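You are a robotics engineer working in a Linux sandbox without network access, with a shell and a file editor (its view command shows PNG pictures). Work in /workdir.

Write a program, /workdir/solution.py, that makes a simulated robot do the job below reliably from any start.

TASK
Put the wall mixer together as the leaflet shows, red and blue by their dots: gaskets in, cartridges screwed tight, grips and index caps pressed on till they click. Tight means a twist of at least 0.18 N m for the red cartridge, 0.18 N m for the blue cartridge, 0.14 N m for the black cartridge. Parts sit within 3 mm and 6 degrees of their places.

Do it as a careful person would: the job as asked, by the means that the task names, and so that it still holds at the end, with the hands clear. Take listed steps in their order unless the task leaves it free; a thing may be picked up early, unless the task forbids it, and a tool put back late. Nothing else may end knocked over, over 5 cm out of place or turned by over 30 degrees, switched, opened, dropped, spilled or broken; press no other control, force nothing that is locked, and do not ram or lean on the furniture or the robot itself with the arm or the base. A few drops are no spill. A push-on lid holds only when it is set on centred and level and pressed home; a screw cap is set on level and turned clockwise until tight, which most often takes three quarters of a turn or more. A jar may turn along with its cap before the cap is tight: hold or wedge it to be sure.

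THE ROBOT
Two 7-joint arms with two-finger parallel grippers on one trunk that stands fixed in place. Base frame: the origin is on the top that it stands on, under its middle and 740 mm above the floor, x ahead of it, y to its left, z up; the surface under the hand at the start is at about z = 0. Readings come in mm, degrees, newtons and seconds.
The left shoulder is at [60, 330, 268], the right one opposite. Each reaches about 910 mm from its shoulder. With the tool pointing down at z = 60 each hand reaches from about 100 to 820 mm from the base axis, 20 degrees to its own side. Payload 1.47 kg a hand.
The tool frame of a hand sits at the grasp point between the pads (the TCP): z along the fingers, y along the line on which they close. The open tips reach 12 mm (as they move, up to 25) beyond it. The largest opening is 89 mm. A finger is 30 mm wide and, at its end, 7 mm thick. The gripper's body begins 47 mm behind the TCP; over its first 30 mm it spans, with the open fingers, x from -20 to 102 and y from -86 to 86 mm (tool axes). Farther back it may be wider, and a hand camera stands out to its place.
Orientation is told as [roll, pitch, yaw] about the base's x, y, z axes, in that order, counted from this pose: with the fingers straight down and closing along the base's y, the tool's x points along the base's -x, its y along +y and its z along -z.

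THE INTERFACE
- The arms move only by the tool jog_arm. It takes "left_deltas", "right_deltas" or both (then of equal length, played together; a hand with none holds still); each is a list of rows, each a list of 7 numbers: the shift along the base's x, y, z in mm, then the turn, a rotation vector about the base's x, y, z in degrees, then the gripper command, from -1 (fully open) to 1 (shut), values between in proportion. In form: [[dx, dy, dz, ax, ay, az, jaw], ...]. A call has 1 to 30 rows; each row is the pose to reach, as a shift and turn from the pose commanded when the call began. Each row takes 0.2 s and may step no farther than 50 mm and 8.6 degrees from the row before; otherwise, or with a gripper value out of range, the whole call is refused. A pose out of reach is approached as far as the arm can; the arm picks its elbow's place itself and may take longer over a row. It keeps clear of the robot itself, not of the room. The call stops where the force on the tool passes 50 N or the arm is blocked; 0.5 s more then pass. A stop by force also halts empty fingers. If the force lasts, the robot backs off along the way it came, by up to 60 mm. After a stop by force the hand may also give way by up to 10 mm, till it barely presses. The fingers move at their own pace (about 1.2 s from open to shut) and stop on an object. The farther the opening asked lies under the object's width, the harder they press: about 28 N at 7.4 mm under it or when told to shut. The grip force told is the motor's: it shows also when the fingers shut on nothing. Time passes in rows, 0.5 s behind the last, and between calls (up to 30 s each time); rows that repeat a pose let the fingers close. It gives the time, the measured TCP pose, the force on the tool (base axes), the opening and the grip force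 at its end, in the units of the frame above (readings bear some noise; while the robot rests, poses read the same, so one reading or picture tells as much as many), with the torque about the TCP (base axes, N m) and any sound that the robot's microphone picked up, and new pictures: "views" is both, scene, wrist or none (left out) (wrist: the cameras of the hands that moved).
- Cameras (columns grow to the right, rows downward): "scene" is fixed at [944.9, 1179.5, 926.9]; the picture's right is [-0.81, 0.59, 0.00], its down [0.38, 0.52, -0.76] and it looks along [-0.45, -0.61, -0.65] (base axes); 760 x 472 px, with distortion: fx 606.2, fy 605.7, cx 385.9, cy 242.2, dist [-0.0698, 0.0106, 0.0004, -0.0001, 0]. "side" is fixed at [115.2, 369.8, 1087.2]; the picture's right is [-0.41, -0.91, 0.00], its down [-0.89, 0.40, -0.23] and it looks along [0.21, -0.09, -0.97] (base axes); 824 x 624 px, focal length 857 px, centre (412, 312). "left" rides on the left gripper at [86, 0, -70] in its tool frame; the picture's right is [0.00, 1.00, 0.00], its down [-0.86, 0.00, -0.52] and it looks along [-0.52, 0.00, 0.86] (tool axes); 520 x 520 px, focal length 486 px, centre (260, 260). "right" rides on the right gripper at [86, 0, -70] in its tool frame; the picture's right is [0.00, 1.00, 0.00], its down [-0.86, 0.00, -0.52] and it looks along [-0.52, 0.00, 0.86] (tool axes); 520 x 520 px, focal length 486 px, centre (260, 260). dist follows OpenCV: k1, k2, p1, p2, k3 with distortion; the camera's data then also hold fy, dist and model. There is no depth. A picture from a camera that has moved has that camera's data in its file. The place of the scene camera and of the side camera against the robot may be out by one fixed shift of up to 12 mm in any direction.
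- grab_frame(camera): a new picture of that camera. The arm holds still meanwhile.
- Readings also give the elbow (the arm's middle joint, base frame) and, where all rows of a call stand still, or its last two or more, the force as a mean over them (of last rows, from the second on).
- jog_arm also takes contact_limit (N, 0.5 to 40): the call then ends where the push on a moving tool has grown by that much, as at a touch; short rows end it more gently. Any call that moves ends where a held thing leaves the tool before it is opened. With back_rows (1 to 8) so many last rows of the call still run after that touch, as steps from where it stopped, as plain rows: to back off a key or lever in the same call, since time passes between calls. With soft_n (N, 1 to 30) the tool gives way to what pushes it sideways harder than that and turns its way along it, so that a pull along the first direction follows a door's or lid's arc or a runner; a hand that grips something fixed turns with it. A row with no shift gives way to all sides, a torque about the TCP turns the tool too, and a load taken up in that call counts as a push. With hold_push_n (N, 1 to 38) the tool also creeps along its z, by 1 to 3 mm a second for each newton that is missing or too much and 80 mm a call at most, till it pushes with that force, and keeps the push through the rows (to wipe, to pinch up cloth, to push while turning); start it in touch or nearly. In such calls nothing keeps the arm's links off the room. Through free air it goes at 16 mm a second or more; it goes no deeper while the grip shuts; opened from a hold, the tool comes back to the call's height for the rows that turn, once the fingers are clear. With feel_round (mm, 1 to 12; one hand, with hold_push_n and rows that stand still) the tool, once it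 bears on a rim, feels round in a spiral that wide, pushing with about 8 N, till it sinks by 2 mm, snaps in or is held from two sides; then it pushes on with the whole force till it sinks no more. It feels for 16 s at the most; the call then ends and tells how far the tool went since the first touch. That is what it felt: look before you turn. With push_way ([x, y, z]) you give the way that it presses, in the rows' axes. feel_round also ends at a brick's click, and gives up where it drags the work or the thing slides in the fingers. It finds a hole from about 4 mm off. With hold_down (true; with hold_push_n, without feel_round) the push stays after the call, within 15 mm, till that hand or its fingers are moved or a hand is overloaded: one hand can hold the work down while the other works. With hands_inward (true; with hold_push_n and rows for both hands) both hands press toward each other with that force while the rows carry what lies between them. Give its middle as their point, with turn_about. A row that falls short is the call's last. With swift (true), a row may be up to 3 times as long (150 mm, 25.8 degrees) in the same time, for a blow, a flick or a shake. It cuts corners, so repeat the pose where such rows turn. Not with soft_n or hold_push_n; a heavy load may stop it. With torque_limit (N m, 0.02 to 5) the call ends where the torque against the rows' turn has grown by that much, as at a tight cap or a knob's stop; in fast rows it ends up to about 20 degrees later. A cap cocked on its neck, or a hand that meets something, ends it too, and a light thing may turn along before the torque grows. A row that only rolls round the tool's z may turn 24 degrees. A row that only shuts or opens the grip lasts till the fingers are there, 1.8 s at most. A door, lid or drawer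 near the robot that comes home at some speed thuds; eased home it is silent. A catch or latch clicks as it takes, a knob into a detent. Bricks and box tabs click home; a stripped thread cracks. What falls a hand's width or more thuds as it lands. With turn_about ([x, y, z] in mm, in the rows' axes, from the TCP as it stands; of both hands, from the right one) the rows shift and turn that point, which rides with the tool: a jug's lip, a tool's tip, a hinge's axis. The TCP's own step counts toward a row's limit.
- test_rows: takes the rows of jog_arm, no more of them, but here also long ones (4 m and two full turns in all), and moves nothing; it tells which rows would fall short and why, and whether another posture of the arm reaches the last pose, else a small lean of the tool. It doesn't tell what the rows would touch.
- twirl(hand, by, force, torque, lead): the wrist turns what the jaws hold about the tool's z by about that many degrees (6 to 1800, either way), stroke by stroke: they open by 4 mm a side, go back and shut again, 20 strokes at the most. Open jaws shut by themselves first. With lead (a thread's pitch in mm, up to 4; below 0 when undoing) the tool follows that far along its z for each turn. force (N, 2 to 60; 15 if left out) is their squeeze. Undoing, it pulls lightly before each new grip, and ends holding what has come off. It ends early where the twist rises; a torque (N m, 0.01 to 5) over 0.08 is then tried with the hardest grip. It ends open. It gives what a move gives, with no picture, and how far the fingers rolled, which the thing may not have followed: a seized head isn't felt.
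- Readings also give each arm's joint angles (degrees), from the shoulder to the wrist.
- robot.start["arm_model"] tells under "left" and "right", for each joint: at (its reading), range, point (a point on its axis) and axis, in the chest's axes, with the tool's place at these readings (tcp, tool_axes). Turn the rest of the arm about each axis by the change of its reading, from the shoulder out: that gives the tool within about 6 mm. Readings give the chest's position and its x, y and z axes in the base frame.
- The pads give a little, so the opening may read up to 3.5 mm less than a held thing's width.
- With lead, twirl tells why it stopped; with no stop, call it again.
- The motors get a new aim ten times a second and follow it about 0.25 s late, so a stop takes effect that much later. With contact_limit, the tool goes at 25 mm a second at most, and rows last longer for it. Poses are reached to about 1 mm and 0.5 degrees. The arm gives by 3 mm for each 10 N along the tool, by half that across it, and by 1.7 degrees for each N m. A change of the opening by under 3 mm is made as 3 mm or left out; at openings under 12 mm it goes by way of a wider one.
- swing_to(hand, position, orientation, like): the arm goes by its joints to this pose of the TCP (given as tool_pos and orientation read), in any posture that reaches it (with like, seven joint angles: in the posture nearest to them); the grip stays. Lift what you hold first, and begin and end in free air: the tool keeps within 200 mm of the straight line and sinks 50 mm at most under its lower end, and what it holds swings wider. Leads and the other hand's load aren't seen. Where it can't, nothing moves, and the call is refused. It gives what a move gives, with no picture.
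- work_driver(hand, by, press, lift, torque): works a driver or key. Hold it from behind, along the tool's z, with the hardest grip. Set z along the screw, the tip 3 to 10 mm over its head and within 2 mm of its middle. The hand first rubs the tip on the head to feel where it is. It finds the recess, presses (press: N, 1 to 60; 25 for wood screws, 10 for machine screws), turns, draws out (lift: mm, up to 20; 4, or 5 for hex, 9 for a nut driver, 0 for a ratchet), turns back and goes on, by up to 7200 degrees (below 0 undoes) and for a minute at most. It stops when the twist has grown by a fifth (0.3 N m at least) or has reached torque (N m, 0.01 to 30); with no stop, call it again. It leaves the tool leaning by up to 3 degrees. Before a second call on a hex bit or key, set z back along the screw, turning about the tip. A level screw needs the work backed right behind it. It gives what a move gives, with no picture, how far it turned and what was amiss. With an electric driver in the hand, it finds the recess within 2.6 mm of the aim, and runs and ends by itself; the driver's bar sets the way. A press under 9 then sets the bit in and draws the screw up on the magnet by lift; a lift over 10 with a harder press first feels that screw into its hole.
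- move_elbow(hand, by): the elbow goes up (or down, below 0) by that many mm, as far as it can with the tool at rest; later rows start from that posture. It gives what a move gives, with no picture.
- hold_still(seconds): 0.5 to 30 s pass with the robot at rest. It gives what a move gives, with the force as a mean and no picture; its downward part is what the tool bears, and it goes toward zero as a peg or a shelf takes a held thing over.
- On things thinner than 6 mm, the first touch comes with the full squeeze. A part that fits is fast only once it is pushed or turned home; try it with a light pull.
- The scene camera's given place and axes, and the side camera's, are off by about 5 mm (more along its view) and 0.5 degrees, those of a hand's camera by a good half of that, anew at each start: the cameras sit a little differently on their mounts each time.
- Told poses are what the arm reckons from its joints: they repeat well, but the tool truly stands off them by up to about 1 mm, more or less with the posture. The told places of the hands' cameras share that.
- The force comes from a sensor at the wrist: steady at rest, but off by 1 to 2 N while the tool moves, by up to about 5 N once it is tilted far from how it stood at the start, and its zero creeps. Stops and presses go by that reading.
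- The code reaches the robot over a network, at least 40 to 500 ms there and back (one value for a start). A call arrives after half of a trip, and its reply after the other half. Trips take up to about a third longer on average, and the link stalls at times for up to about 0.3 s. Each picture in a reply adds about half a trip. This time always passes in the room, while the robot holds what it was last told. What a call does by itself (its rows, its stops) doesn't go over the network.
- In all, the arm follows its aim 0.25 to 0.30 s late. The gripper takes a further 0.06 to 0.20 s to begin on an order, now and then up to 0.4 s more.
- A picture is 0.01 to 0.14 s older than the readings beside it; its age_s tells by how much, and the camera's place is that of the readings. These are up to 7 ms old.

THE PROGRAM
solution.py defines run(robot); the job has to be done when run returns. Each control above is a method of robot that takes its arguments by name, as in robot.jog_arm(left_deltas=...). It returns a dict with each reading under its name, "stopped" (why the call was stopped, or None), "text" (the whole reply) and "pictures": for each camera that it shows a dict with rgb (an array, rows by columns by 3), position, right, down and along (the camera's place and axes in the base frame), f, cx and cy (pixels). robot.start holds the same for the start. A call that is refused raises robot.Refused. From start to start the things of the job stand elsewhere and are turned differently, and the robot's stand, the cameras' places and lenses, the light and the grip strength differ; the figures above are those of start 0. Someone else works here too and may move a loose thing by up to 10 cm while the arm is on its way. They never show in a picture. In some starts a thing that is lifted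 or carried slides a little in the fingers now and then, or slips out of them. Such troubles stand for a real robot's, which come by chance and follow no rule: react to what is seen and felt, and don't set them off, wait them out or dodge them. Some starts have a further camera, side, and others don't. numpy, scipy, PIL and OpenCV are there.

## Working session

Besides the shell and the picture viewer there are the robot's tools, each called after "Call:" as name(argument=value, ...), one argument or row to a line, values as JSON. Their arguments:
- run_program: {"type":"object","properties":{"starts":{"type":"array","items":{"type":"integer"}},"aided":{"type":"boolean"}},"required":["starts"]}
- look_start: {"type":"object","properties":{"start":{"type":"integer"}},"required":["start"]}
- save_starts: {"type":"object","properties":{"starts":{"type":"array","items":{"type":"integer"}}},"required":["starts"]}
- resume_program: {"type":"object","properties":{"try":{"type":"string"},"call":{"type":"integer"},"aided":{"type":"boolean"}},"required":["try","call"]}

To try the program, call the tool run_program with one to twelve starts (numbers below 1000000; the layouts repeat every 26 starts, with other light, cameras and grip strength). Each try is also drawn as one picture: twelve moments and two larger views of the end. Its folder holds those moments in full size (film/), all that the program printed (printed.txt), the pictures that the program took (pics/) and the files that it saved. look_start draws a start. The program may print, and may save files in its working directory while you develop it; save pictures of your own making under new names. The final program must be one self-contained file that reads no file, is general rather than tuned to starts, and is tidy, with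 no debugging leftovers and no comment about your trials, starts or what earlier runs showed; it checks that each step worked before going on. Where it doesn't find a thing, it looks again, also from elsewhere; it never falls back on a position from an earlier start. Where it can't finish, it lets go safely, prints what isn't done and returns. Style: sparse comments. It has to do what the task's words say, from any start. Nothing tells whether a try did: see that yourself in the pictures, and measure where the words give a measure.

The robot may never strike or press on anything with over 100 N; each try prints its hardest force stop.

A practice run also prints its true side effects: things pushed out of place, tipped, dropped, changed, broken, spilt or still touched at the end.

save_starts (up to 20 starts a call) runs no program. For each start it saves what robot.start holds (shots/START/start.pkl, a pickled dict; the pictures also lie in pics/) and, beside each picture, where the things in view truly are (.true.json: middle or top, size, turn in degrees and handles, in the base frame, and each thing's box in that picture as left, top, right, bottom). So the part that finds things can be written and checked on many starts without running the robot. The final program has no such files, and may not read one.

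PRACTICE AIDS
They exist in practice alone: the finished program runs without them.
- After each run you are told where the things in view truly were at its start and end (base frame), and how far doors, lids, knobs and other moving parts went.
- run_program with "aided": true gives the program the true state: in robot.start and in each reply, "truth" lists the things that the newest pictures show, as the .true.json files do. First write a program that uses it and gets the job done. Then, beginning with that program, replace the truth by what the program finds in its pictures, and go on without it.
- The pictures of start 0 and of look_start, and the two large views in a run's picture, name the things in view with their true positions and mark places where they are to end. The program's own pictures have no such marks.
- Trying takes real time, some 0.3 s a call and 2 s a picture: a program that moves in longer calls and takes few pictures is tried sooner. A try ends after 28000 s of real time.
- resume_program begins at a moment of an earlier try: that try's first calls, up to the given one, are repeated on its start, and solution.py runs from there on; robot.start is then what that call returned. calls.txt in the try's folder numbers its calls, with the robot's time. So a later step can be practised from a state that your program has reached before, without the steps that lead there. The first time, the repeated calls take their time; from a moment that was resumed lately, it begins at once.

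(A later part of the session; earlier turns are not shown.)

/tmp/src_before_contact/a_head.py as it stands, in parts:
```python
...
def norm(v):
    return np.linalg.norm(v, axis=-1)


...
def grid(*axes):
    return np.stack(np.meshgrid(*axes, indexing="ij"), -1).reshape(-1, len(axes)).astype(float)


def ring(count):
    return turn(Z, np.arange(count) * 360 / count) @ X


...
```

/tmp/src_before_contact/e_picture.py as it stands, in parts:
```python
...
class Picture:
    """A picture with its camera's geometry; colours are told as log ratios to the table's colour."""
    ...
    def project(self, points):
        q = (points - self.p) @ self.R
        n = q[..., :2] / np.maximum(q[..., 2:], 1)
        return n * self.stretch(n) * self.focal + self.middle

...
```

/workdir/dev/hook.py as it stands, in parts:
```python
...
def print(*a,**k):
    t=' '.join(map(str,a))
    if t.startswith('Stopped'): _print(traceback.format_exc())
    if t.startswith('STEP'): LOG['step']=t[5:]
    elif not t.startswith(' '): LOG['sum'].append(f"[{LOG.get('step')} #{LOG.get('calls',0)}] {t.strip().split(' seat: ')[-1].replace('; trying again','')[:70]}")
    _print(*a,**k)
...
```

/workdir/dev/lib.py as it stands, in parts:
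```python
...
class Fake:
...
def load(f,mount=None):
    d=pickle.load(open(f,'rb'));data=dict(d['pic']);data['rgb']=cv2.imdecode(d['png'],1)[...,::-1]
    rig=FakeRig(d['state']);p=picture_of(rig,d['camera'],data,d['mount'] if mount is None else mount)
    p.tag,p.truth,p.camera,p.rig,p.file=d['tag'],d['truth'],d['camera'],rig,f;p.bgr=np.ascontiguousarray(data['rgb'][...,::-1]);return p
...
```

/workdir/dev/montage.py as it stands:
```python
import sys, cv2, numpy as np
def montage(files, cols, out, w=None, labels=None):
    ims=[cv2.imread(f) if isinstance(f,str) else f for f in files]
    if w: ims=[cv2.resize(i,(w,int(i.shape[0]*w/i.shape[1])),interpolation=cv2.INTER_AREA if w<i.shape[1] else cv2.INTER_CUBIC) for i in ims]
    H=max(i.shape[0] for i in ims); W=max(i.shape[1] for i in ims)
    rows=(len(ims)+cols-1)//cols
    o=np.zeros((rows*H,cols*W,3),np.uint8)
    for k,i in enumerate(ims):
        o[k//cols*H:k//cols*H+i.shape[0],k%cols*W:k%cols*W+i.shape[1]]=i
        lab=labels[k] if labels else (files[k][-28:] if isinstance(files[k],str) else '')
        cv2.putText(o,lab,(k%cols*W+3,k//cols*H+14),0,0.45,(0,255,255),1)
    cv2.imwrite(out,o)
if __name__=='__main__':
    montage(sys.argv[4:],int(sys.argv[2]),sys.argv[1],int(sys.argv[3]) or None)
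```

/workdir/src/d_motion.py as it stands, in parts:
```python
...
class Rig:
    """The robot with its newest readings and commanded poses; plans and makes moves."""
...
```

Call:
run_program(
  starts=[16,17,18,19,20,21,22,23],
)

```text
start 16: the program ran to its end; ended at 1377 s after 449 calls; force stops 0; side effects: none; picture: runs/061_start16/film.png
truly, at the start (base frame, mm): fibre gasket middle [392.0, 570.0, 20.0], turned -125.0 degrees; chrome sleeve middle [269.0, 384.0, 16.0], turned 109.0 degrees; fibre gasket middle [352.0, 513.0, 20.0], turned -125.0 degrees; chrome sleeve middle [145.0, 89.0, 16.0], turned 17.0 degrees; chrome sleeve middle [347.0, 72.0, 16.0], turned 36.0 degrees; red cartridge middle [587.0, 287.0, 13.0], turned 3.0 degrees; red banded grip middle [101.0, -81.0, 15.0], turned 78.0 degrees; red index cap middle [585.0, 555.0, 5.0], turned -38.0 degrees; blue cartridge middle [731.0, 409.0, 13.0], turned 32.0 degrees; blue banded grip middle [273.0, 88.0, 15.0], turned 126.0 degrees; blue index cap middle [604.0, 501.0, 5.0], turned -24.0 degrees; black cartridge middle [625.0, 406.0, 13.0], turned -21.0 degrees; black diverter grip middle [147.0, 192.0, 14.0], turned 179.0 degrees; cartridge block middle [394.0, 527.0, 11.0], turned -125.0 degrees; wall mixer leaflet middle [567.0, 28.0, 133.0], turned -131.0 degrees
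truly, at the end (base frame, mm): fibre gasket middle [334.0, 192.0, 98.0], turned -140.0 degrees; chrome sleeve middle [390.0, 247.0, 104.0], turned 79.0 degrees; fibre gasket middle [444.0, 302.0, 98.0], turned -155.0 degrees; chrome sleeve middle [334.0, 192.0, 104.0], turned 32.0 degrees; chrome sleeve middle [444.0, 302.0, 104.0], turned 54.0 degrees; red cartridge middle [444.0, 303.0, 112.0], turned -64.0 degrees; red banded grip middle [444.0, 303.0, 142.0], turned 121.0 degrees; red index cap middle [444.0, 303.0, 156.0], turned -26.0 degrees; blue cartridge middle [334.0, 192.0, 112.0], turned -109.0 degrees; blue banded grip middle [334.0, 192.0, 142.0], turned 126.0 degrees; blue index cap middle [334.0, 192.0, 156.0], turned -26.0 degrees; black cartridge middle [389.0, 247.0, 111.0], turned 92.0 degrees; black diverter grip middle [389.0, 247.0, 140.0], turned 164.0 degrees
sleeve, red seat: the part slipped out of the fingers; trying again

start 17: the program ran to its end; ended at 1324 s after 456 calls; force stops 0; side effects: none; picture: runs/061_start17/film.png
truly, at the start (base frame, mm): fibre gasket middle [501.0, 484.0, 20.0], turned -135.0 degrees; chrome sleeve middle [195.0, 336.0, 16.0], turned -98.0 degrees; fibre gasket middle [452.0, 435.0, 20.0], turned -135.0 degrees; chrome sleeve middle [39.0, 197.0, 16.0], turned 74.0 degrees; chrome sleeve middle [272.0, 367.0, 16.0], turned 104.0 degrees; red cartridge middle [419.0, 362.0, 15.0], turned -149.0 degrees; red banded grip middle [127.0, -37.0, 15.0], turned -96.0 degrees; red index cap middle [420.0, 583.0, 5.0], turned -75.0 degrees; blue cartridge middle [672.0, 426.0, 13.0], turned -4.0 degrees; blue banded grip middle [153.0, 150.0, 15.0], turned -88.0 degrees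; blue index cap middle [590.0, 525.0, 5.0], turned 111.0 degrees; black cartridge middle [544.0, 295.0, 13.0], turned -86.0 degrees; black diverter grip middle [269.0, 62.0, 14.0], turned -125.0 degrees; cartridge block middle [495.0, 441.0, 11.0], turned -135.0 degrees; wall mixer leaflet middle [606.0, 106.0, 133.0], turned -128.0 degrees
truly, at the end (base frame, mm): fibre gasket middle [409.0, 267.0, 98.0], turned -179.0 degrees; chrome sleeve middle [354.0, 212.0, 104.0], turned -143.0 degrees; fibre gasket middle [299.0, 157.0, 98.0], turned -166.0 degrees; chrome sleeve middle [409.0, 267.0, 104.0], turned -151.0 degrees; chrome sleeve middle [299.0, 156.0, 104.0], turned 104.0 degrees; red cartridge middle [409.0, 267.0, 112.0], turned 147.0 degrees; red banded grip middle [409.0, 267.0, 142.0], turned -66.0 degrees; red index cap middle [409.0, 267.0, 156.0], turned -120.0 degrees; blue cartridge middle [298.0, 157.0, 112.0], turned 90.0 degrees; blue banded grip middle [298.0, 157.0, 142.0], turned -89.0 degrees; blue index cap middle [298.0, 157.0, 156.0], turned 107.0 degrees; black cartridge middle [354.0, 212.0, 111.0], turned 136.0 degrees; black diverter grip middle [354.0, 212.0, 140.0], turned -81.0 degrees

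start 18: the program ran to its end; ended at 1152 s after 411 calls; force stops 0; side effects: none; picture: runs/061_start18/film.png
truly, at the start (base frame, mm): fibre gasket middle [412.0, 517.0, 20.0], turned -129.0 degrees; chrome sleeve middle [196.0, 194.0, 16.0], turned 124.0 degrees; fibre gasket middle [368.0, 462.0, 20.0], turned -129.0 degrees; chrome sleeve middle [125.0, 92.0, 16.0], turned 121.0 degrees; chrome sleeve middle [174.0, 412.0, 16.0], turned 14.0 degrees; red cartridge middle [482.0, 382.0, 13.0], turned 73.0 degrees; red banded grip middle [198.0, 45.0, 15.0], turned 48.0 degrees; red index cap middle [659.0, 451.0, 5.0], turned -32.0 degrees; blue cartridge middle [683.0, 501.0, 13.0], turned -72.0 degrees; blue banded grip middle [275.0, 97.0, 15.0], turned 12.0 degrees; blue index cap middle [625.0, 634.0, 5.0], turned 10.0 degrees; black cartridge middle [519.0, 434.0, 13.0], turned 135.0 degrees; black diverter grip middle [333.0, -23.0, 14.0], turned 93.0 degrees; cartridge block middle [410.0, 473.0, 11.0], turned -129.0 degrees; wall mixer leaflet middle [646.0, 108.0, 133.0], turned -144.0 degrees
truly, at the end (base frame, mm): fibre gasket middle [444.0, 302.0, 98.0], turned -143.0 degrees; chrome sleeve middle [444.0, 302.0, 104.0], turned 139.0 degrees; fibre gasket middle [334.0, 192.0, 98.0], turned -141.0 degrees; chrome sleeve middle [390.0, 247.0, 104.0], turned 151.0 degrees; chrome sleeve middle [335.0, 192.0, 104.0], turned -61.0 degrees; red cartridge middle [444.0, 303.0, 112.0], turned 146.0 degrees; red banded grip middle [444.0, 303.0, 142.0], turned 78.0 degrees; red index cap middle [444.0, 303.0, 156.0], turned -92.0 degrees; blue cartridge middle [334.0, 192.0, 112.0], turned 56.0 degrees; blue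 banded grip middle [334.0, 192.0, 142.0], turned 41.0 degrees; blue index cap middle [334.0, 192.0, 156.0], turned -110.0 degrees; black cartridge middle [389.0, 247.0, 111.0], turned -61.0 degrees; black diverter grip middle [389.0, 247.0, 140.0], turned 138.0 degrees

start 19: the program ran to its end; ended at 1391 s after 557 calls; force stops 0; side effects: none; picture: runs/061_start19/film.png
truly, at the start (base frame, mm): fibre gasket middle [52.0, -133.0, 20.0], turned -48.0 degrees; chrome sleeve middle [259.0, -426.0, 16.0], turned -40.0 degrees; fibre gasket middle [99.0, -184.0, 20.0], turned -48.0 degrees; chrome sleeve middle [604.0, -492.0, 16.0], turned 138.0 degrees; chrome sleeve middle [501.0, -519.0, 16.0], turned 41.0 degrees; red cartridge middle [156.0, -166.0, 32.0], turned -48.0 degrees; red banded grip middle [572.0, -337.0, 15.0], turned 177.0 degrees; red index cap middle [-124.0, 51.0, 5.0], turned -124.0 degrees; blue cartridge middle [123.0, 118.0, 13.0], turned -70.0 degrees; blue banded grip middle [462.0, -353.0, 15.0], turned 45.0 degrees; blue index cap middle [63.0, 94.0, 5.0], turned 163.0 degrees; black cartridge middle [149.0, -16.0, 13.0], turned -83.0 degrees; black diverter grip middle [503.0, -286.0, 14.0], turned 105.0 degrees; wall mixer leaflet middle [518.0, -69.0, 133.0], turned -44.0 degrees
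truly, at the end (base frame, mm): fibre gasket middle [263.0, -122.0, 98.0], turned -18.0 degrees; chrome sleeve middle [318.0, -176.0, 104.0], turned -55.0 degrees; fibre gasket middle [373.0, -231.0, 98.0], turned -46.0 degrees; chrome sleeve middle [263.0, -121.0, 104.0], turned -147.0 degrees; chrome sleeve middle [373.0, -232.0, 104.0], turned 116.0 degrees; red cartridge middle [263.0, -122.0, 112.0], turned -27.0 degrees; red banded grip middle [263.0, -122.0, 142.0], turned -137.0 degrees; red index cap middle [-124.0, 51.0, 5.0], turned -124.0 degrees; blue cartridge middle [373.0, -232.0, 112.0], turned 42.0 degrees; blue banded grip middle [373.0, -232.0, 142.0], turned 74.0 degrees; blue index cap middle [63.0, 94.0, 5.0], turned 163.0 degrees; black cartridge middle [318.0, -177.0, 111.0], turned 45.0 degrees; black diverter grip middle [318.0, -177.0, 140.0], turned 135.0 degrees
Stopped: the red cap is nowhere to be seen. Not done: cap on the red seat, cap on the blue seat

start 20: the program ran to its end; ended at 1105 s after 427 calls; force stops 0; side effects: none; picture: runs/061_start20/film.png
truly, at the start (base frame, mm): fibre gasket middle [498.0, 640.0, 20.0], turned -162.0 degrees; chrome sleeve middle [270.0, 491.0, 16.0], turned -154.0 degrees; fibre gasket middle [432.0, 618.0, 20.0], turned -162.0 degrees; chrome sleeve middle [352.0, 467.0, 16.0], turned -117.0 degrees; chrome sleeve middle [95.0, 226.0, 16.0], turned -158.0 degrees; red cartridge middle [521.0, 455.0, 13.0], turned -38.0 degrees; red banded grip middle [77.0, 78.0, 15.0], turned -137.0 degrees; red index cap middle [690.0, 608.0, 5.0], turned -50.0 degrees; blue cartridge middle [612.0, 415.0, 13.0], turned 138.0 degrees; blue banded grip middle [196.0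, 189.0, 15.0], turned -178.0 degrees; blue index cap middle [734.0, 528.0, 5.0], turned -151.0 degrees; black cartridge middle [591.0, 517.0, 13.0], turned 70.0 degrees; black diverter grip middle [134.0, 137.0, 14.0], turned -96.0 degrees; wall mixer leaflet middle [480.0, 132.0, 133.0], turned -136.0 degrees; cartridge block middle [473.0, 604.0, 11.0], turned -162.0 degrees
truly, at the end (base frame, mm): fibre gasket middle [334.0, 263.0, 98.0], turned 107.0 degrees; chrome sleeve middle [335.0, 263.0, 104.0], turned -169.0 degrees; fibre gasket middle [444.0, 374.0, 98.0], turned -177.0 degrees; chrome sleeve middle [390.0, 318.0, 104.0], turned -147.0 degrees; chrome sleeve middle [445.0, 373.0, 104.0], turned -128.0 degrees; red cartridge middle [444.0, 373.0, 112.0], turned 17.0 degrees; red banded grip middle [444.0, 373.0, 142.0], turned -77.0 degrees; red index cap middle [444.0, 373.0, 156.0], turned -141.0 degrees; blue cartridge middle [334.0, 263.0, 112.0], turned -62.0 degrees; blue banded grip middle [334.0, 263.0, 142.0], turned -148.0 degrees; blue index cap middle [334.0, 263.0, 156.0], turned 89.0 degrees; black cartridge middle [389.0, 318.0, 111.0], turned -45.0 degrees; black diverter grip middle [389.0, 318.0, 140.0], turned -36.0 degrees

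start 21: the program ran to its end; ended at 1382 s after 515 calls; force stops 0; side effects: none; picture: runs/061_start21/film.png
truly, at the start (base frame, mm): fibre gasket middle [709.0, -393.0, 20.0], turned 168.0 degrees; chrome sleeve middle [316.0, -39.0, 16.0], turned 177.0 degrees; fibre gasket middle [640.0, -378.0, 20.0], turned 168.0 degrees; chrome sleeve middle [413.0, 103.0, 16.0], turned 149.0 degrees; chrome sleeve middle [368.0, -106.0, 16.0], turned 115.0 degrees; red cartridge middle [441.0, -468.0, 13.0], turned 3.0 degrees; red banded grip middle [99.0, -47.0, 15.0], turned -115.0 degrees; red index cap middle [803.0, -592.0, 5.0], turned 117.0 degrees; blue cartridge middle [721.0, -452.0, 32.0], turned -175.0 degrees; blue banded grip middle [223.0, -112.0, 15.0], turned -59.0 degrees; blue index cap middle [749.0, -670.0, 5.0], turned 114.0 degrees; black cartridge middle [499.0, -549.0, 13.0], turned -54.0 degrees; black diverter grip middle [117.0, -207.0, 14.0], turned -161.0 degrees; wall mixer leaflet middle [286.0, -565.0, 133.0], turned 140.0 degrees; cartridge block middle [669.0, -411.0, 11.0], turned 168.0 degrees
truly, at the end (base frame, mm): fibre gasket middle [444.0, -373.0, 98.0], turned 107.0 degrees; chrome sleeve middle [335.0, -263.0, 104.0], turned 162.0 degrees; fibre gasket middle [334.0, -263.0, 98.0], turned 138.0 degrees; chrome sleeve middle [390.0, -318.0, 104.0], turned 59.0 degrees; chrome sleeve middle [444.0, -373.0, 104.0], turned 85.0 degrees; red cartridge middle [444.0, -373.0, 112.0], turned -108.0 degrees; red banded grip middle [444.0, -373.0, 142.0], turned -174.0 degrees; red index cap middle [444.0, -373.0, 156.0], turned 116.0 degrees; blue cartridge middle [334.0, -263.0, 112.0], turned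 103.0 degrees; blue banded grip middle [334.0, -263.0, 142.0], turned -90.0 degrees; blue index cap middle [334.0, -263.0, 156.0], turned 162.0 degrees; black cartridge middle [389.0, -318.0, 111.0], turned 75.0 degrees; black diverter grip middle [389.0, -318.0, 140.0], turned -177.0 degrees
cartridge, blue seat: the part slipped out of the fingers; trying again
cartridge, blue seat: the fingers missed the blue cartridge; trying again
cartridge, blue seat: the fingers did not get down to the blue cartridge; trying again

start 22: the program ran to its end; ended at 1223 s after 430 calls; force stops 0; side effects: none; picture: runs/061_start22/film.png
truly, at the start (base frame, mm): fibre gasket middle [444.0, 598.0, 20.0], turned -112.0 degrees; chrome sleeve middle [263.0, 403.0, 16.0], turned -60.0 degrees; fibre gasket middle [418.0, 533.0, 20.0], turned -112.0 degrees; chrome sleeve middle [187.0, 183.0, 16.0], turned 66.0 degrees; chrome sleeve middle [-1.0, 208.0, 16.0], turned -126.0 degrees; red cartridge middle [544.0, 310.0, 13.0], turned 90.0 degrees; red banded grip middle [243.0, -84.0, 15.0], turned 170.0 degrees; red index cap middle [673.0, 606.0, 5.0], turned -53.0 degrees; blue cartridge middle [672.0, 423.0, 13.0], turned 116.0 degrees; blue banded grip middle [298.0, 63.0, 15.0], turned -98.0 degrees; blue index cap middle [692.0, 338.0, 5.0], turned 46.0 degrees; black cartridge middle [557.0, 454.0, 13.0], turned 124.0 degrees; black diverter grip middle [169.0, 50.0, 14.0], turned -87.0 degrees; wall mixer leaflet middle [572.0, 65.0, 133.0], turned -149.0 degrees; cartridge block middle [455.0, 555.0, 11.0], turned -112.0 degrees
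truly, at the end (base frame, mm): fibre gasket middle [444.0, 303.0, 98.0], turned -155.0 degrees; chrome sleeve middle [334.0, 193.0, 104.0], turned -77.0 degrees; fibre gasket middle [334.0, 192.0, 98.0], turned -145.0 degrees; chrome sleeve middle [388.0, 247.0, 104.0], turned 77.0 degrees; chrome sleeve middle [444.0, 303.0, 104.0], turned 8.0 degrees; red cartridge middle [444.0, 303.0, 112.0], turned -62.0 degrees; red banded grip middle [444.0, 303.0, 141.0], turned -146.0 degrees; red index cap middle [444.0, 303.0, 156.0], turned -23.0 degrees; blue cartridge middle [334.0, 192.0, 112.0], turned 176.0 degrees; blue banded grip middle [334.0, 192.0, 142.0], turned -98.0 degrees; blue index cap middle [334.0, 192.0, 156.0], turned -14.0 degrees; black cartridge middle [389.0, 247.0, 111.0], turned 29.0 degrees; black diverter grip middle [389.0, 247.0, 140.0], turned -73.0 degrees

start 23: the program ran to its end; ended at 1406 s after 495 calls; force stops 0; side effects: none; picture: runs/061_start23/film.png
truly, at the start (base frame, mm): fibre gasket middle [124.0, -24.0, 20.0], turned -103.0 degrees; chrome sleeve middle [197.0, -485.0, 16.0], turned -107.0 degrees; fibre gasket middle [108.0, -92.0, 20.0], turned -103.0 degrees; chrome sleeve middle [76.0, -543.0, 16.0], turned 111.0 degrees; chrome sleeve middle [204.0, -658.0, 16.0], turned 42.0 degrees; red cartridge middle [347.0, -186.0, 13.0], turned 94.0 degrees; red banded grip middle [287.0, -725.0, 15.0], turned -156.0 degrees; red index cap middle [292.0, 94.0, 5.0], turned -145.0 degrees; blue cartridge middle [432.0, -59.0, 13.0], turned 66.0 degrees; blue banded grip middle [295.0, -573.0, 15.0], turned 162.0 degrees; blue index cap middle [313.0, 14.0, 5.0], turned -131.0 degrees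; black cartridge middle [351.0, -90.0, 13.0], turned -19.0 degrees; black diverter grip middle [383.0, -596.0, 14.0], turned 34.0 degrees; cartridge block middle [141.0, -64.0, 11.0], turned -103.0 degrees
truly, at the end (base frame, mm): fibre gasket middle [300.0, -272.0, 98.0], turned -118.0 degrees; chrome sleeve middle [301.0, -272.0, 104.0], turned -97.0 degrees; fibre gasket middle [300.0, -428.0, 98.0], turned -118.0 degrees; chrome sleeve middle [301.0, -428.0, 104.0], turned 153.0 degrees; chrome sleeve middle [300.0, -350.0, 104.0], turned 87.0 degrees; red cartridge middle [300.0, -272.0, 112.0], turned -19.0 degrees; red banded grip middle [300.0, -272.0, 142.0], turned -96.0 degrees; red index cap middle [300.0, -272.0, 156.0], turned -133.0 degrees; blue cartridge middle [300.0, -428.0, 112.0], turned 147.0 degrees; blue banded grip middle [300.0, -428.0, 142.0], turned -153.0 degrees; blue index cap middle [300.0, -428.0, 156.0], turned 138.0 degrees; black cartridge middle [300.0, -350.0, 111.0], turned 89.0 degrees; black diverter grip middle [300.0, -350.0, 140.0], turned 16.0 degrees
cartridge, black seat: the part slipped out of the fingers; trying again
cartridge, black seat: the part slipped out of the fingers; trying again
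```

View /workdir/runs/061_start19/film.png

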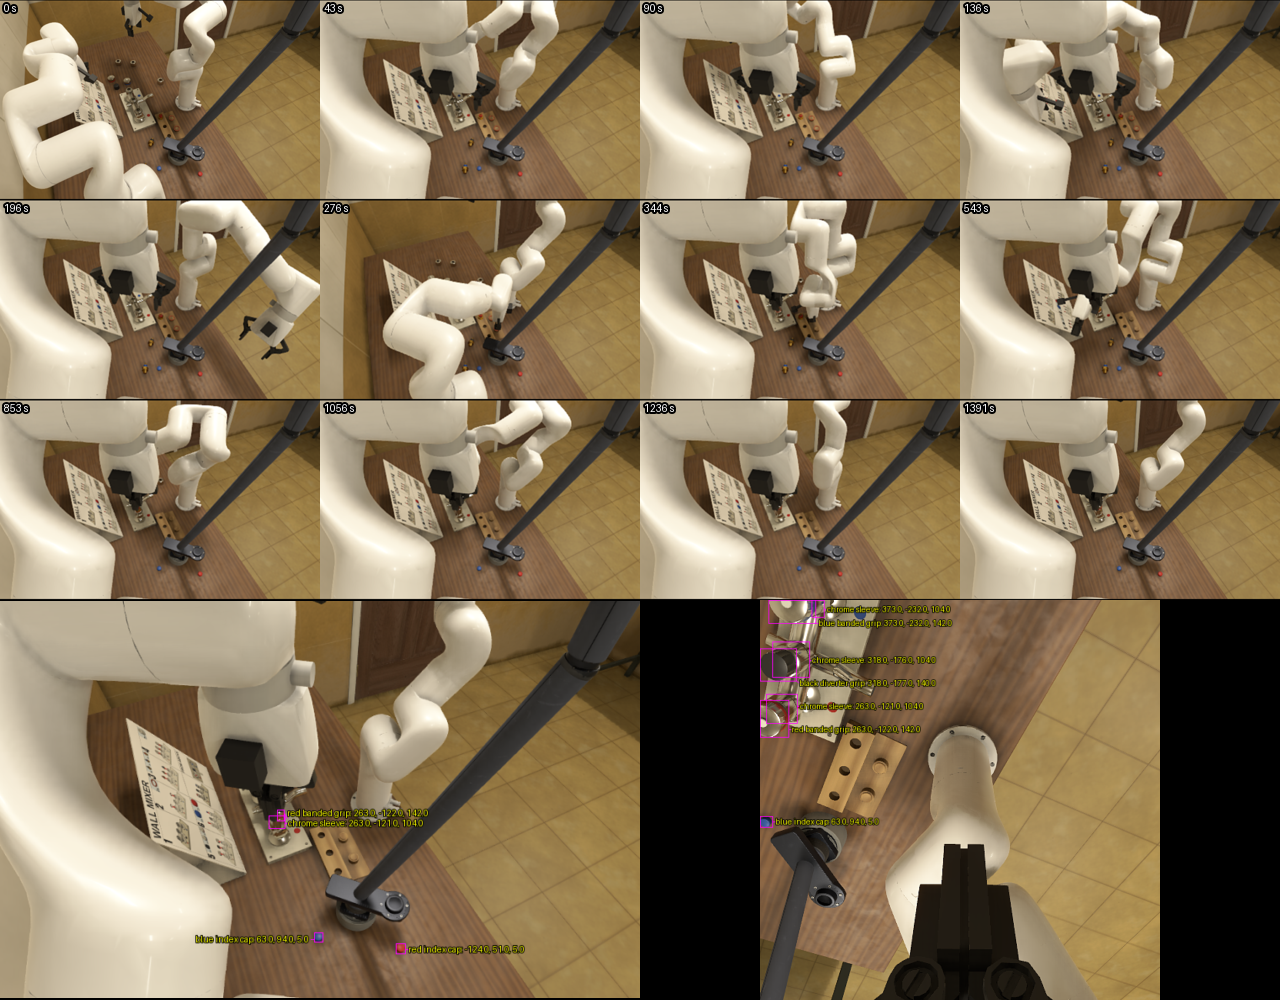

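```bash
cd /workdir && ls runs/061_start19 runs/061_start19/film; ls runs/061_start19/pics | wc -l; ls runs/061_start19/pics | grep png | tr '\n' ' '; tail -5 runs/061_start19/calls.txt; cat dev/pics.py; cat dev/mkresume.py
```

```text
runs/061_start19:
calls.txt
film
film.png
pics
printed.txt
solution.py

runs/061_start19/film:
00_0s.png
01_43s.png
02_90s.png
03_136s.png
04_196s.png
05_276s.png
06_344s.png
07_543s.png
08_853s.png
09_1056s.png
10_1236s.png
11_1391s.png
222
000_left.png 000_right.png 000_scene.png 000_side.png 006_right.png 010_right.png 012_right.png 015_right.png 017_right.png 019_right.png 022_right.png 024_right.png 026_right.png 029_right.png 031_right.png 033_right.png 036_right.png 038_right.png 041_right.png 044_right.png 046_right.png 049_right.png 052_right.png 054_right.png 057_right.png 059_right.png 062_right.png 064_right.png 068_right.png 071_right.png 077_right.png 082_right.png 085_right.png 088_right.png 090_right.png 095_right.png 108_right.png 111_right.png 115_right.png 122_right.png 125_right.png 132_right.png 134_right.png 140_right.png 147_right.png 151_right.png 154_right.png 158_left.png 160_left.png 162_left.png 164_left.png 166_left.png 168_left.png 172_left.png 180_left.png 183_left.png 189_left.png 191_left.png 204_right.png 223_right.png 225_right.png 232_right.png 235_right.png 247_right.png 249_right.png 261_right.png 284_right.png 286_right.png 288_right.png 294_right.png 314_right.png 336_right.png 338_right.png 340_right.png 343_right.png 359_right.png 382_right.png 402_right.png 416_right.png 435_right.png 453_right.png 474_right.png 495_right.png 514_right.png 517_right.png 519_right.png 521_right.png 523_right.png 525_right.png 527_right.png 529_right.png 532_right.png 534_right.png 536_right.png 541_right.png 545_right.png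 547_right.png 549_right.png 551_right.png 565_right.png 570_right.png 573_right.png 577_right.png 584_right.png 586_right.png 592_right.png 594_right.png 599_right.png 605_right.png 608_right.png 611_right.png 544 1380.5 s grab_frame
545 1383.4 s swing_to
546 1386.0 s swing_to
547 1386.1 s grab_frame
548 1390.8 s swing_to
from lib import *
fs=[]
for a in sys.argv[3:]:
    d,ns=a.split(':');d=glob.glob('runs/*'+d)[0];fs+=[f'{d}/x_{int(n):03d}.pkl' for n in ns.split(',')]
D=[pickle.load(open(f,'rb')) for f in fs]
montage([cv2.imdecode(x['png'],1) for x in D],int(sys.argv[1]),'/workdir/tmp/m.png',int(sys.argv[2]),[f[5:-4]+' '+str(x['tag']) for f,x in zip(fs,D)])
"""mkresume RUN FIRST_STEP LAST_STEP [x,y,z of the current part]"""
from lib import *
import base64
run,k,last=sys.argv[1],int(sys.argv[2]),int(sys.argv[3]);n=int(run.split('start')[1])
T=surveyed(n,run);S=T.rig.space
D=[pickle.load(open(x,'rb')) for x in sorted(glob.glob(f'/workdir/runs/{run}/x_*.pkl'))]
mount={d['camera']:d['mount'] for d in D if np.any(d['mount'])}
blob=base64.b64encode(pickle.dumps(((*T.mixer.p[:2],T.mixer.yaw),mount,S.solids['leaflet'][2],(*T.block.p[:2],T.block.yaw),T.bare,S.fence,[(p.centre,p.axis,p.redness) for p in T.parts]))).decode()
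open('/workdir/dev/resume.py','w').write(f'''
def run(robot):
    import base64,pickle
    m,mount,leaf,block,bare,fence,ps=pickle.loads(base64.b64decode("{blob}"))
    parts=[Part(form, colour if form in ("cartridge", "diverter grip", "cap") else "") for form, colour in STEPS]
    rig=Rig(robot);rig.now['pictures']=robot.grab_frame(camera='left')['pictures'];T=Table(rig,parts);LOG['table']=T;S=rig.space.solids
    T.mixer=Mixer(*m);T.block=Place(*block);T.bare=bare;rig.space.fence=fence
    for h in mount: T.mixer_for[h]=T.mixer;T.eyes.mount[h]=mount[h]
    S.update(mixer=T.mixer.solids(),block=block_solids(T.block),leaflet=leaflet_solids(Place(*leaf[0][:2],heading(leaf[1][:,0])),3))
    for p,(c,a,r) in zip(parts,ps):
        if c is not None: T.put(p,c,a);p.redness=r
    T.share_out(T.mixer.p, T.mixer.at(grid([-450, -225, 0, 225, 450], [-200, 100], [350])));A=Assembly(T)
    for f,c in STEPS[:{k}]:
        p=A.choose(f,c);p.fitted=c;T.put(p,T.mixer.seat(c,LEVELS[f][2]+p.length/2))
    at={sys.argv[4] if len(sys.argv)>4 else None}
    if at: T.put(A.choose(*STEPS[{k}]),np.array(at,float),Z,GUESSED)
    for step in STEPS[{k}:{last}+1]: A.install(*step)
    A.withdraw()
''')
```

```bash
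cd /workdir && cat dev/lib.py | head -80; cat runs/061_start19/pics/082_right.json | head -50; cat > tmp/w19.py <<'E'
import json,glob,numpy as np
for f in sorted(glob.glob('runs/061_start19/pics/*.json')):
    if 'true' in f: continue
    d=json.load(open(f))
    R=np.array([d['right'],d['down'],d['along']]);out=[]
    for P in ([-124,51,5],[63,94,5],[0,0,60]):
        q=R@(np.array(P)-d['position']);u=q[:2]/q[2]*d['f']+[d['cx'],d['cy']]
        out.append(u.round().astype(int).tolist() if q[2]>0 and (0<u).all() and (u<[2*d['cx'],2*d['cy']]).all() else None)
    if out[0]: print(f[-13:],np.round(d['position']),out)
E
python3 tmp/w19.py
```

```text
import glob,pickle,sys,time,json,os
from montage import montage
for _f in sorted(glob.glob('/workdir/src/*.py')): exec(compile(open(_f).read(),_f,'exec'))
np.set_printoptions(precision=2,suppress=True,linewidth=170)
class Fake:
    class Refused(Exception): pass
    def __init__(s,n): s.start=pickle.load(open(f'/workdir/shots/{n}/start.pkl','rb'))
class FakeRig(Rig):
    def __init__(s,state):
        s.now=state
        if not hasattr(FakeRig,'A'): FakeRig.A=Rig(Fake(0)).arms
        s.arms=FakeRig.A;s.space=Space(s.arms.values())
def load(f,mount=None):
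    d=pickle.load(open(f,'rb'));data=dict(d['pic']);data['rgb']=cv2.imdecode(d['png'],1)[...,::-1]
    rig=FakeRig(d['state']);p=picture_of(rig,d['camera'],data,d['mount'] if mount is None else mount)
    p.tag,p.truth,p.camera,p.rig,p.file=d['tag'],d['truth'],d['camera'],rig,f;p.bgr=np.ascontiguousarray(data['rgb'][...,::-1]);return p
def tagof(f): return pickle.load(open(f,'rb'))['tag']
def dataset(tags=None,dirs=None):
    C=pickle.load(open('/workdir/tmp/cal.pkl','rb'))
    for d,(mount,m,cam) in C.items():
        if dirs and not any(d.endswith(str(x)) for x in dirs): continue
        for f in sorted(glob.glob('/workdir/'+d+'/x_*.pkl'))[4:]:
            t=tagof(f)
            if tags is None or tags(t):
                p=load(f,mount);p.mixer=Mixer(*m);p.name=d[-2:]+'/'+f[-6:-4];yield p
def part_of(name):
    w=name.split()
    if 'gasket' in name: return Part('gasket')
    if 'sleeve' in name: return Part('sleeve')
    if name.endswith('cartridge'): return Part('cartridge',w[0])
    if 'banded' in name: return Part('grip',w[0])
    if 'diverter' in name: return Part('diverter grip','black')
    if 'cap' in name: return Part('cap',w[0])
def true_pose(t):
    a=turn(Z,t['yaw'])@turn(Y,t['tilt'])@Z
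    return np.array(t['centre'],float),a
def overlay(p,part,s,half=90,zoom=3):
    c=np.int32(p.project(s.centre));im=cv2.copyMakeBorder(p.bgr,half,half,half,half,0)
    c=np.clip(c,0,519);im=im[c[1]:c[1]+2*half,c[0]:c[0]+2*half];im=cv2.resize(np.uint8(np.clip(im*1.4,0,255)),None,fx=zoom,fy=zoom,interpolation=cv2.INTER_CUBIC)
    T=lambda px:tuple(np.int32((px-c+half+.5)*zoom))
    for q in p.project(part.outline(s.centre,s.axis,p)[0]): cv2.circle(im,T(q),1,(0,255,0),-1)
    return im
def table_from(truth,mixer,rig):
    T=Table.__new__(Table);T.rig,T.mixer,T.block,T.parts=rig,mixer,None,[];S=rig.space.solids;S['mixer']=mixer.solids()
    for t in truth:
        pl=Place(*t['centre'][:2],t['yaw'])
        if 'leaflet' in t['name']: S['leaflet']=leaflet_solids(pl,3)
        elif 'block' in t['name']: T.block=pl;S['block']=block_solids(pl)
        elif 'elbow' in t['name']: S['clutter']=[cylinder(pl.p,Z,65,50,8)]
        else: p=part_of(t['name']);p.t=t;T.parts.append(p);T.put(p,*true_pose(t))
    return T
RUNS={0:'022_start0',**{n:f'026_start{n}' for n in range(1,9)},**{n:f'027_start{n}' for n in range(9,16)}}
def surveyed(n,run=None):
    """the Table as explore leaves it, from recorded pictures"""
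    f=f'/workdir/tmp/survey_{run or n}.pkl'
    rig=Rig(Fake(n%26 if n%26<16 else 0));T=Table(rig,[Part(form, colour if form in ("cartridge", "diverter grip", "cap") else "") for form, colour in STEPS])
    if not os.path.exists(f):
        fs=sorted(glob.glob(f'/workdir/runs/{run or RUNS[n]}/x_*.pkl'))[:22]
        D=[pickle.load(open(x,'rb')) for x in fs];last=next(d for d in D if np.any(d['mount']))
        T.mixer=Mixer(*last['mixer']);S=rig.space.solids;S['mixer']=T.mixer.solids()
        rim=load(fs[0]).without().table_points()
        pics=[load(x,last['mount']) for x,d in zip(fs,D) if d['tag']=='sweep'][:8]
        S['leaflet']=leaflet_solids(find_leaflet(T.cleared(pics),T.mixer),3);T.take_stock(pics)
        pickle.dump((last['mixer'],rim,S['leaflet'],(*T.block.p[:2],T.block.yaw),T.bare,[(p.centre,p.axis,p.redness) for p in T.parts]),open(f,'wb'))
    m,rim,leaf,block,T.bare,parts=pickle.load(open(f,'rb'));S=rig.space.solids
    T.mixer=Mixer(*m);T.block=Place(*block);S.update(mixer=T.mixer.solids(),leaflet=leaflet_solids(Place(*leaf[2][0][:2],heading(leaf[2][1][:,0])),3),block=block_solids(T.block));rig.fence_in(rim,T.mixer)
    for p,(c,a,r) in zip(T.parts,parts):
        if c is not None: T.put(p,c,a);p.redness=r
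    T.share_out(T.mixer.p, T.mixer.at(grid([-450, -225, 0, 225, 450], [-200, 100], [350])))
    return T
def goto(rig,hand,q,width=None):
    (p,),(R,)=rig.arms[hand].tool(rig.arms[hand].links(np.array([q])))
    rig.now.update({hand+'_joint angles':q,hand+'_tool_pos':p,hand+'_orientation':Rotation.from_matrix(R@DOWN).as_euler('xyz',degrees=True)});rig.aim[hand]=p,R
    if width: rig.now[hand+'_grip_width']=width
NAMES={id(FIT):'fit',id(STAND):'stand',id(LAY):'lay',id(FREE):'free',id(MOVE):'move'}
def describe(part,plan):
    pu,s,g=plan
    return f"{s.hand[0]} {NAMES[id(pu)]} p/b {np.degrees(np.arcsin(g.R[2,:2])).round()} tilt {g.tilt} held {((part.centre-g.P)@g.R).round()} w {g.width:.0f}+{g.opening-g.width:.0f} cost {s.cost:.0f} q {s.q.round().astype(int)}"
{"position": [401.1, -604.8, 441.0], "right": [-0.6392, 0.769, -0.0026], "down": [0.7386, 0.6148, 0.2768], "along": [0.2145, 0.1749, -0.9609], "f": 485.9, "cx": 260.0, "cy": 260.0, "age_s": 0.031}00_scene.json [-53. 348. 889.] [[476, 423], [378, 408], [425, 365]]
000_side.json [  630. -1370.   670.] [[286, 271], [381, 275], [331, 262]]
10_right.json [  54. -162.  499.] [[304, 371], [139, 326], [227, 301]]
64_right.json [ -12. -326.  596.] [[497, 480], None, [400, 519]]
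71_right.json [-293. -445.  290.] [[345, 258], [234, 302], [235, 306]]
95_right.json [-284. -230.  442.] [[367, 424], None, [252, 514]]
22_right.json [-373. -102.  319.] [[93, 200], None, None]
25_right.json [-314. -113.  290.] [[144, 71], [25, 186], None]
40_right.json [-482. -177.  393.] [[80, 372], None, None]
32_right.json [-176. -612.  319.] [[475, 399], [356, 440], [380, 445]]
36_right.json [-294. -445.  290.] [[344, 260], [233, 304], [234, 308]]
65_right.json [-251. -258.  441.] [[304, 448], None, [169, 501]]
84_right.json [-460.  -29.  319.] [[89, 248], [51, 354], None]
99_right.json [-545. -123.  393.] [[141, 409], [92, 499], [32, 487]]
```

```bash
cd /workdir && cat > tmp/m19.py <<'E'
import sys;sys.path.insert(0,'dev')
from montage import montage
import cv2
ns=['010','071','095','122','125','584']
montage([cv2.imread(f'runs/061_start19/pics/{n}_right.png') for n in ns],3,'tmp/m.png',520,ns)
E
python3 tmp/m19.py; cat py; cat dev/montage.py
```

```text
#!/bin/bash
cd /workdir; PYTHONPATH=/workdir/dev:/workdir:$PYTHONPATH exec python3 "$@"
import sys, cv2, numpy as np
def montage(files, cols, out, w=None, labels=None):
    ims=[cv2.imread(f) if isinstance(f,str) else f for f in files]
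    if w: ims=[cv2.resize(i,(w,int(i.shape[0]*w/i.shape[1])),interpolation=cv2.INTER_AREA if w<i.shape[1] else cv2.INTER_CUBIC) for i in ims]
    H=max(i.shape[0] for i in ims); W=max(i.shape[1] for i in ims)
    rows=(len(ims)+cols-1)//cols
    o=np.zeros((rows*H,cols*W,3),np.uint8)
    for k,i in enumerate(ims):
        o[k//cols*H:k//cols*H+i.shape[0],k%cols*W:k%cols*W+i.shape[1]]=i
        lab=labels[k] if labels else (files[k][-28:] if isinstance(files[k],str) else '')
        cv2.putText(o,lab,(k%cols*W+3,k//cols*H+14),0,0.45,(0,255,255),1)
    cv2.imwrite(out,o)
if __name__=='__main__':
    montage(sys.argv[4:],int(sys.argv[2]),sys.argv[1],int(sys.argv[3]) or None)
```

View /workdir/tmp/m.png

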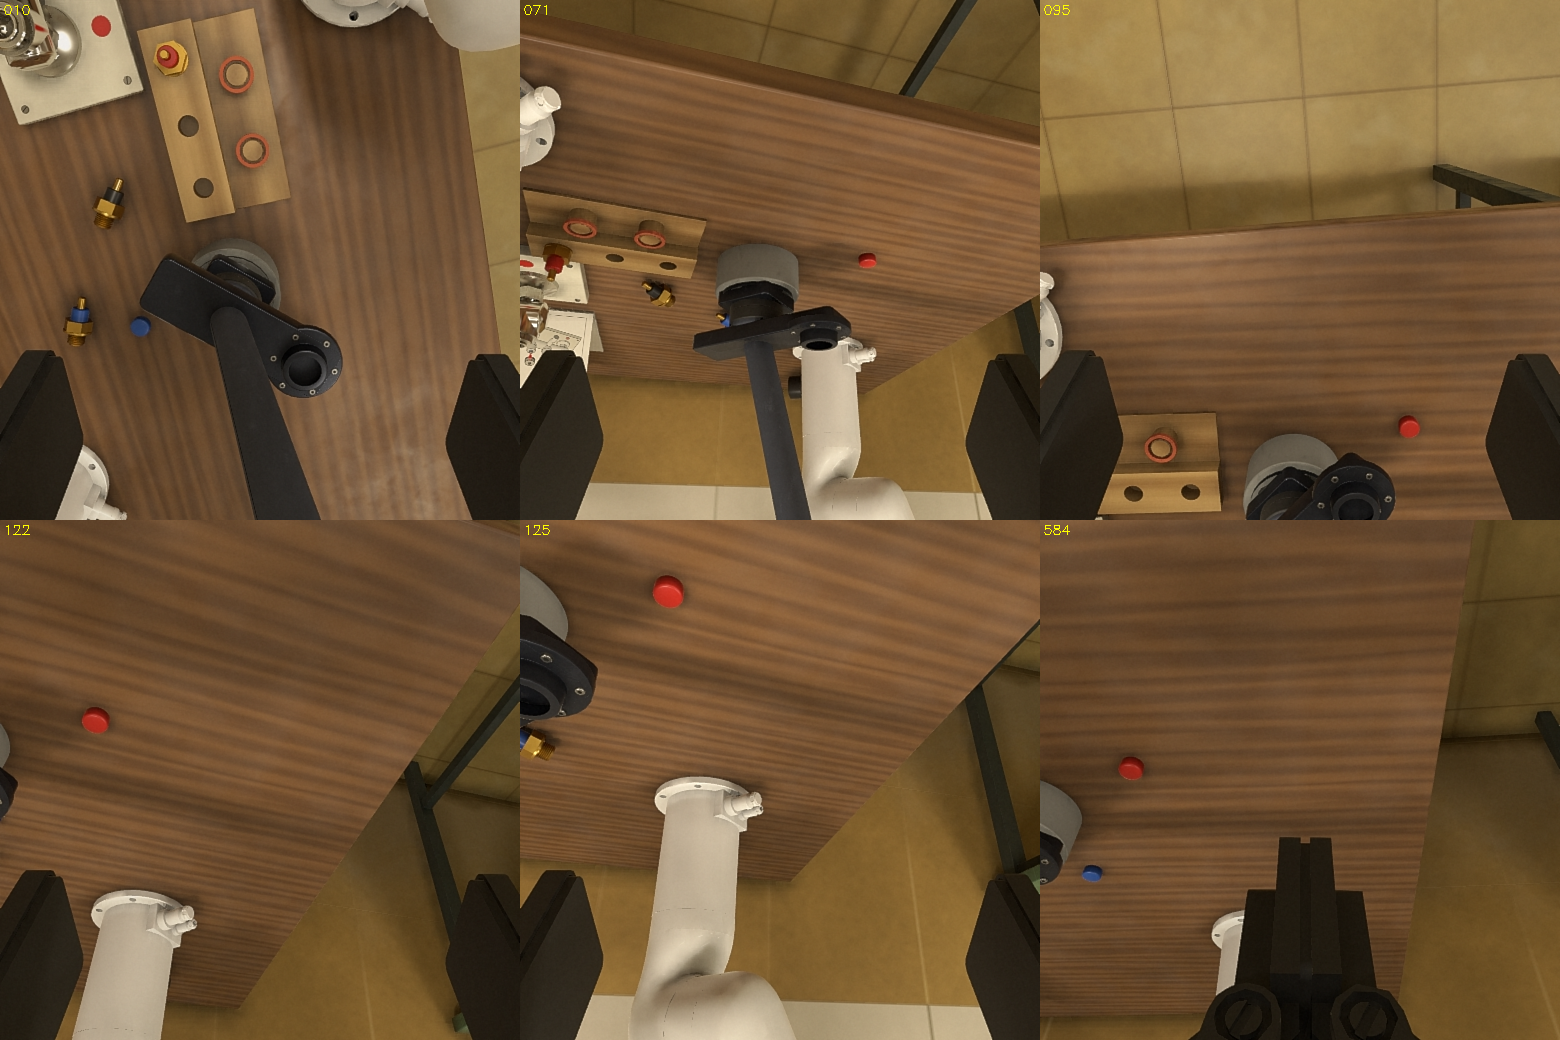

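```bash
cd /workdir && cat > dev/pole.py <<'E'
from lib import *
def pic(f,mount=np.zeros(6)):
    d=json.load(open(f+'.json'));d['rgb']=cv2.imread(f+'.png')[...,::-1];p=Picture(d,mount);p.bgr=np.ascontiguousarray(d['rgb'][...,::-1]);return p
if __name__=='__main__':
    print([l for l in Fake(0).start['text'].splitlines() if 'head' in l], [k for k in Fake(0).start])
    for n in range(16): print(n,[l for l in Fake(n).start['text'].splitlines() if 'head' in l],end='')
    # close views of the pole's foot in all runs
    C=[]
    for f in glob.glob('runs/06[01]*/pics/*.json')+glob.glob('runs/05[79]*/pics/*.json'):
        if 'true' in f: continue
        d=json.load(open(f));R=np.array([d['right'],d['down'],d['along']]);ok=True
        for P in ([-140,0,110],[50,0,110],[0,0,0]):
            q=R@(np.array(P)-d['position']);u=q[:2]/q[2]*d['f']+[d['cx'],d['cy']]
            ok&=bool(q[2]>0 and (20<u).all() and (u<[2*d['cx']-20,2*d['cy']-20]).all())
        if ok and norm(np.array(d['position']))<900: C.append((f[:-5],np.round(d['position'])))
    print();[print(c) for c in C]
E
./py dev/pole.py | cut -c1-900 | head -70
```

```text
[] ['stopped', 'text', 'time_s', 'left_tool_pos', 'left_orientation', 'left_ft_force', 'left_torque', 'left_grip_width', 'left_gripper_force', 'left_joint angles', 'left_elbow', 'right_tool_pos', 'right_orientation', 'right_ft_force', 'right_torque', 'right_grip_width', 'right_gripper_force', 'right_joint angles', 'right_elbow', 'chest position', 'chest axes', 'pictures', 'arm_model']
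0 []1 []2 []3 ['head pan, tilt: [-29.4, 61.2]']4 []5 []6 []7 []8 []9 []10 []11 []12 []13 []14 []15 []
('runs/061_start19/pics/010_right', array([  54., -162.,  499.]))
('runs/061_start19/pics/071_right', array([-293., -445.,  290.]))
('runs/061_start19/pics/536_right', array([-294., -445.,  290.]))
('runs/060_start2688/pics/023_left', array([  4., 119., 521.]))
('runs/061_start17/pics/026_left', array([ 38.,  90., 519.]))
('runs/060_start2708/pics/026_left', array([ -3., 127., 520.]))
('runs/061_start20/pics/124_left', array([629., 570.,  98.]))
('runs/059_start2679/pics/195_right', array([ 480., -189.,   96.]))
('runs/059_start2679/pics/323_right', array([ 262., -496.,  140.]))
```

```bash
cd /workdir && cat > dev/pole2.py <<'E'
from pole import *
fs=['runs/061_start19/pics/010_right','runs/061_start19/pics/071_right','runs/060_start2688/pics/023_left','runs/059_start2679/pics/195_right','runs/059_start2679/pics/323_right','runs/061_start19/pics/095_right']
solids=Rig(Fake(0)).space.solids['pole'] if len(sys.argv)>1 else []
ims=[]
for f in fs:
    p=pic(f);c=np.int32(p.project(np.array([-30,0,60.])));half=130;zoom=2
    im=cv2.copyMakeBorder(p.bgr,half*2,half*2,half*2,half*2,0)[c[1]+half:c[1]+3*half,c[0]+half:c[0]+3*half]
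    im=cv2.resize(np.uint8(255*(im/255.)**0.55),None,fx=zoom,fy=zoom,interpolation=cv2.INTER_CUBIC)
    for centre,R,h,r,_ in solids:
        pts=(grid(*np.outer(h,[-1,1]))[:,None]+r*ring(36)).reshape(-1,3)@R.T+centre
        pts=np.linspace(pts,pts[::-1],2).reshape(-1,3) if h[2]<200 else np.vstack([centre-R[:,2]*(h[2]-k)+r*ring(36)@R.T for k in (0,120)])
        cv2.polylines(im,[cv2.convexHull(np.int32((p.project(pts)-c+half+.5)*zoom))],True,(0,255,0),1)
    print(f,c-half)
    ims.append(im)
montage(ims,3,'tmp/m.png',None,[f[5:] for f in fs])
E
./py dev/pole2.py
```

```text
runs/061_start19/pics/010_right [123 184]
runs/061_start19/pics/071_right [125 170]
runs/060_start2688/pics/023_left [223  38]
runs/059_start2679/pics/195_right [276 301]
runs/059_start2679/pics/323_right [135 314]
runs/061_start19/pics/095_right [141 363]
```

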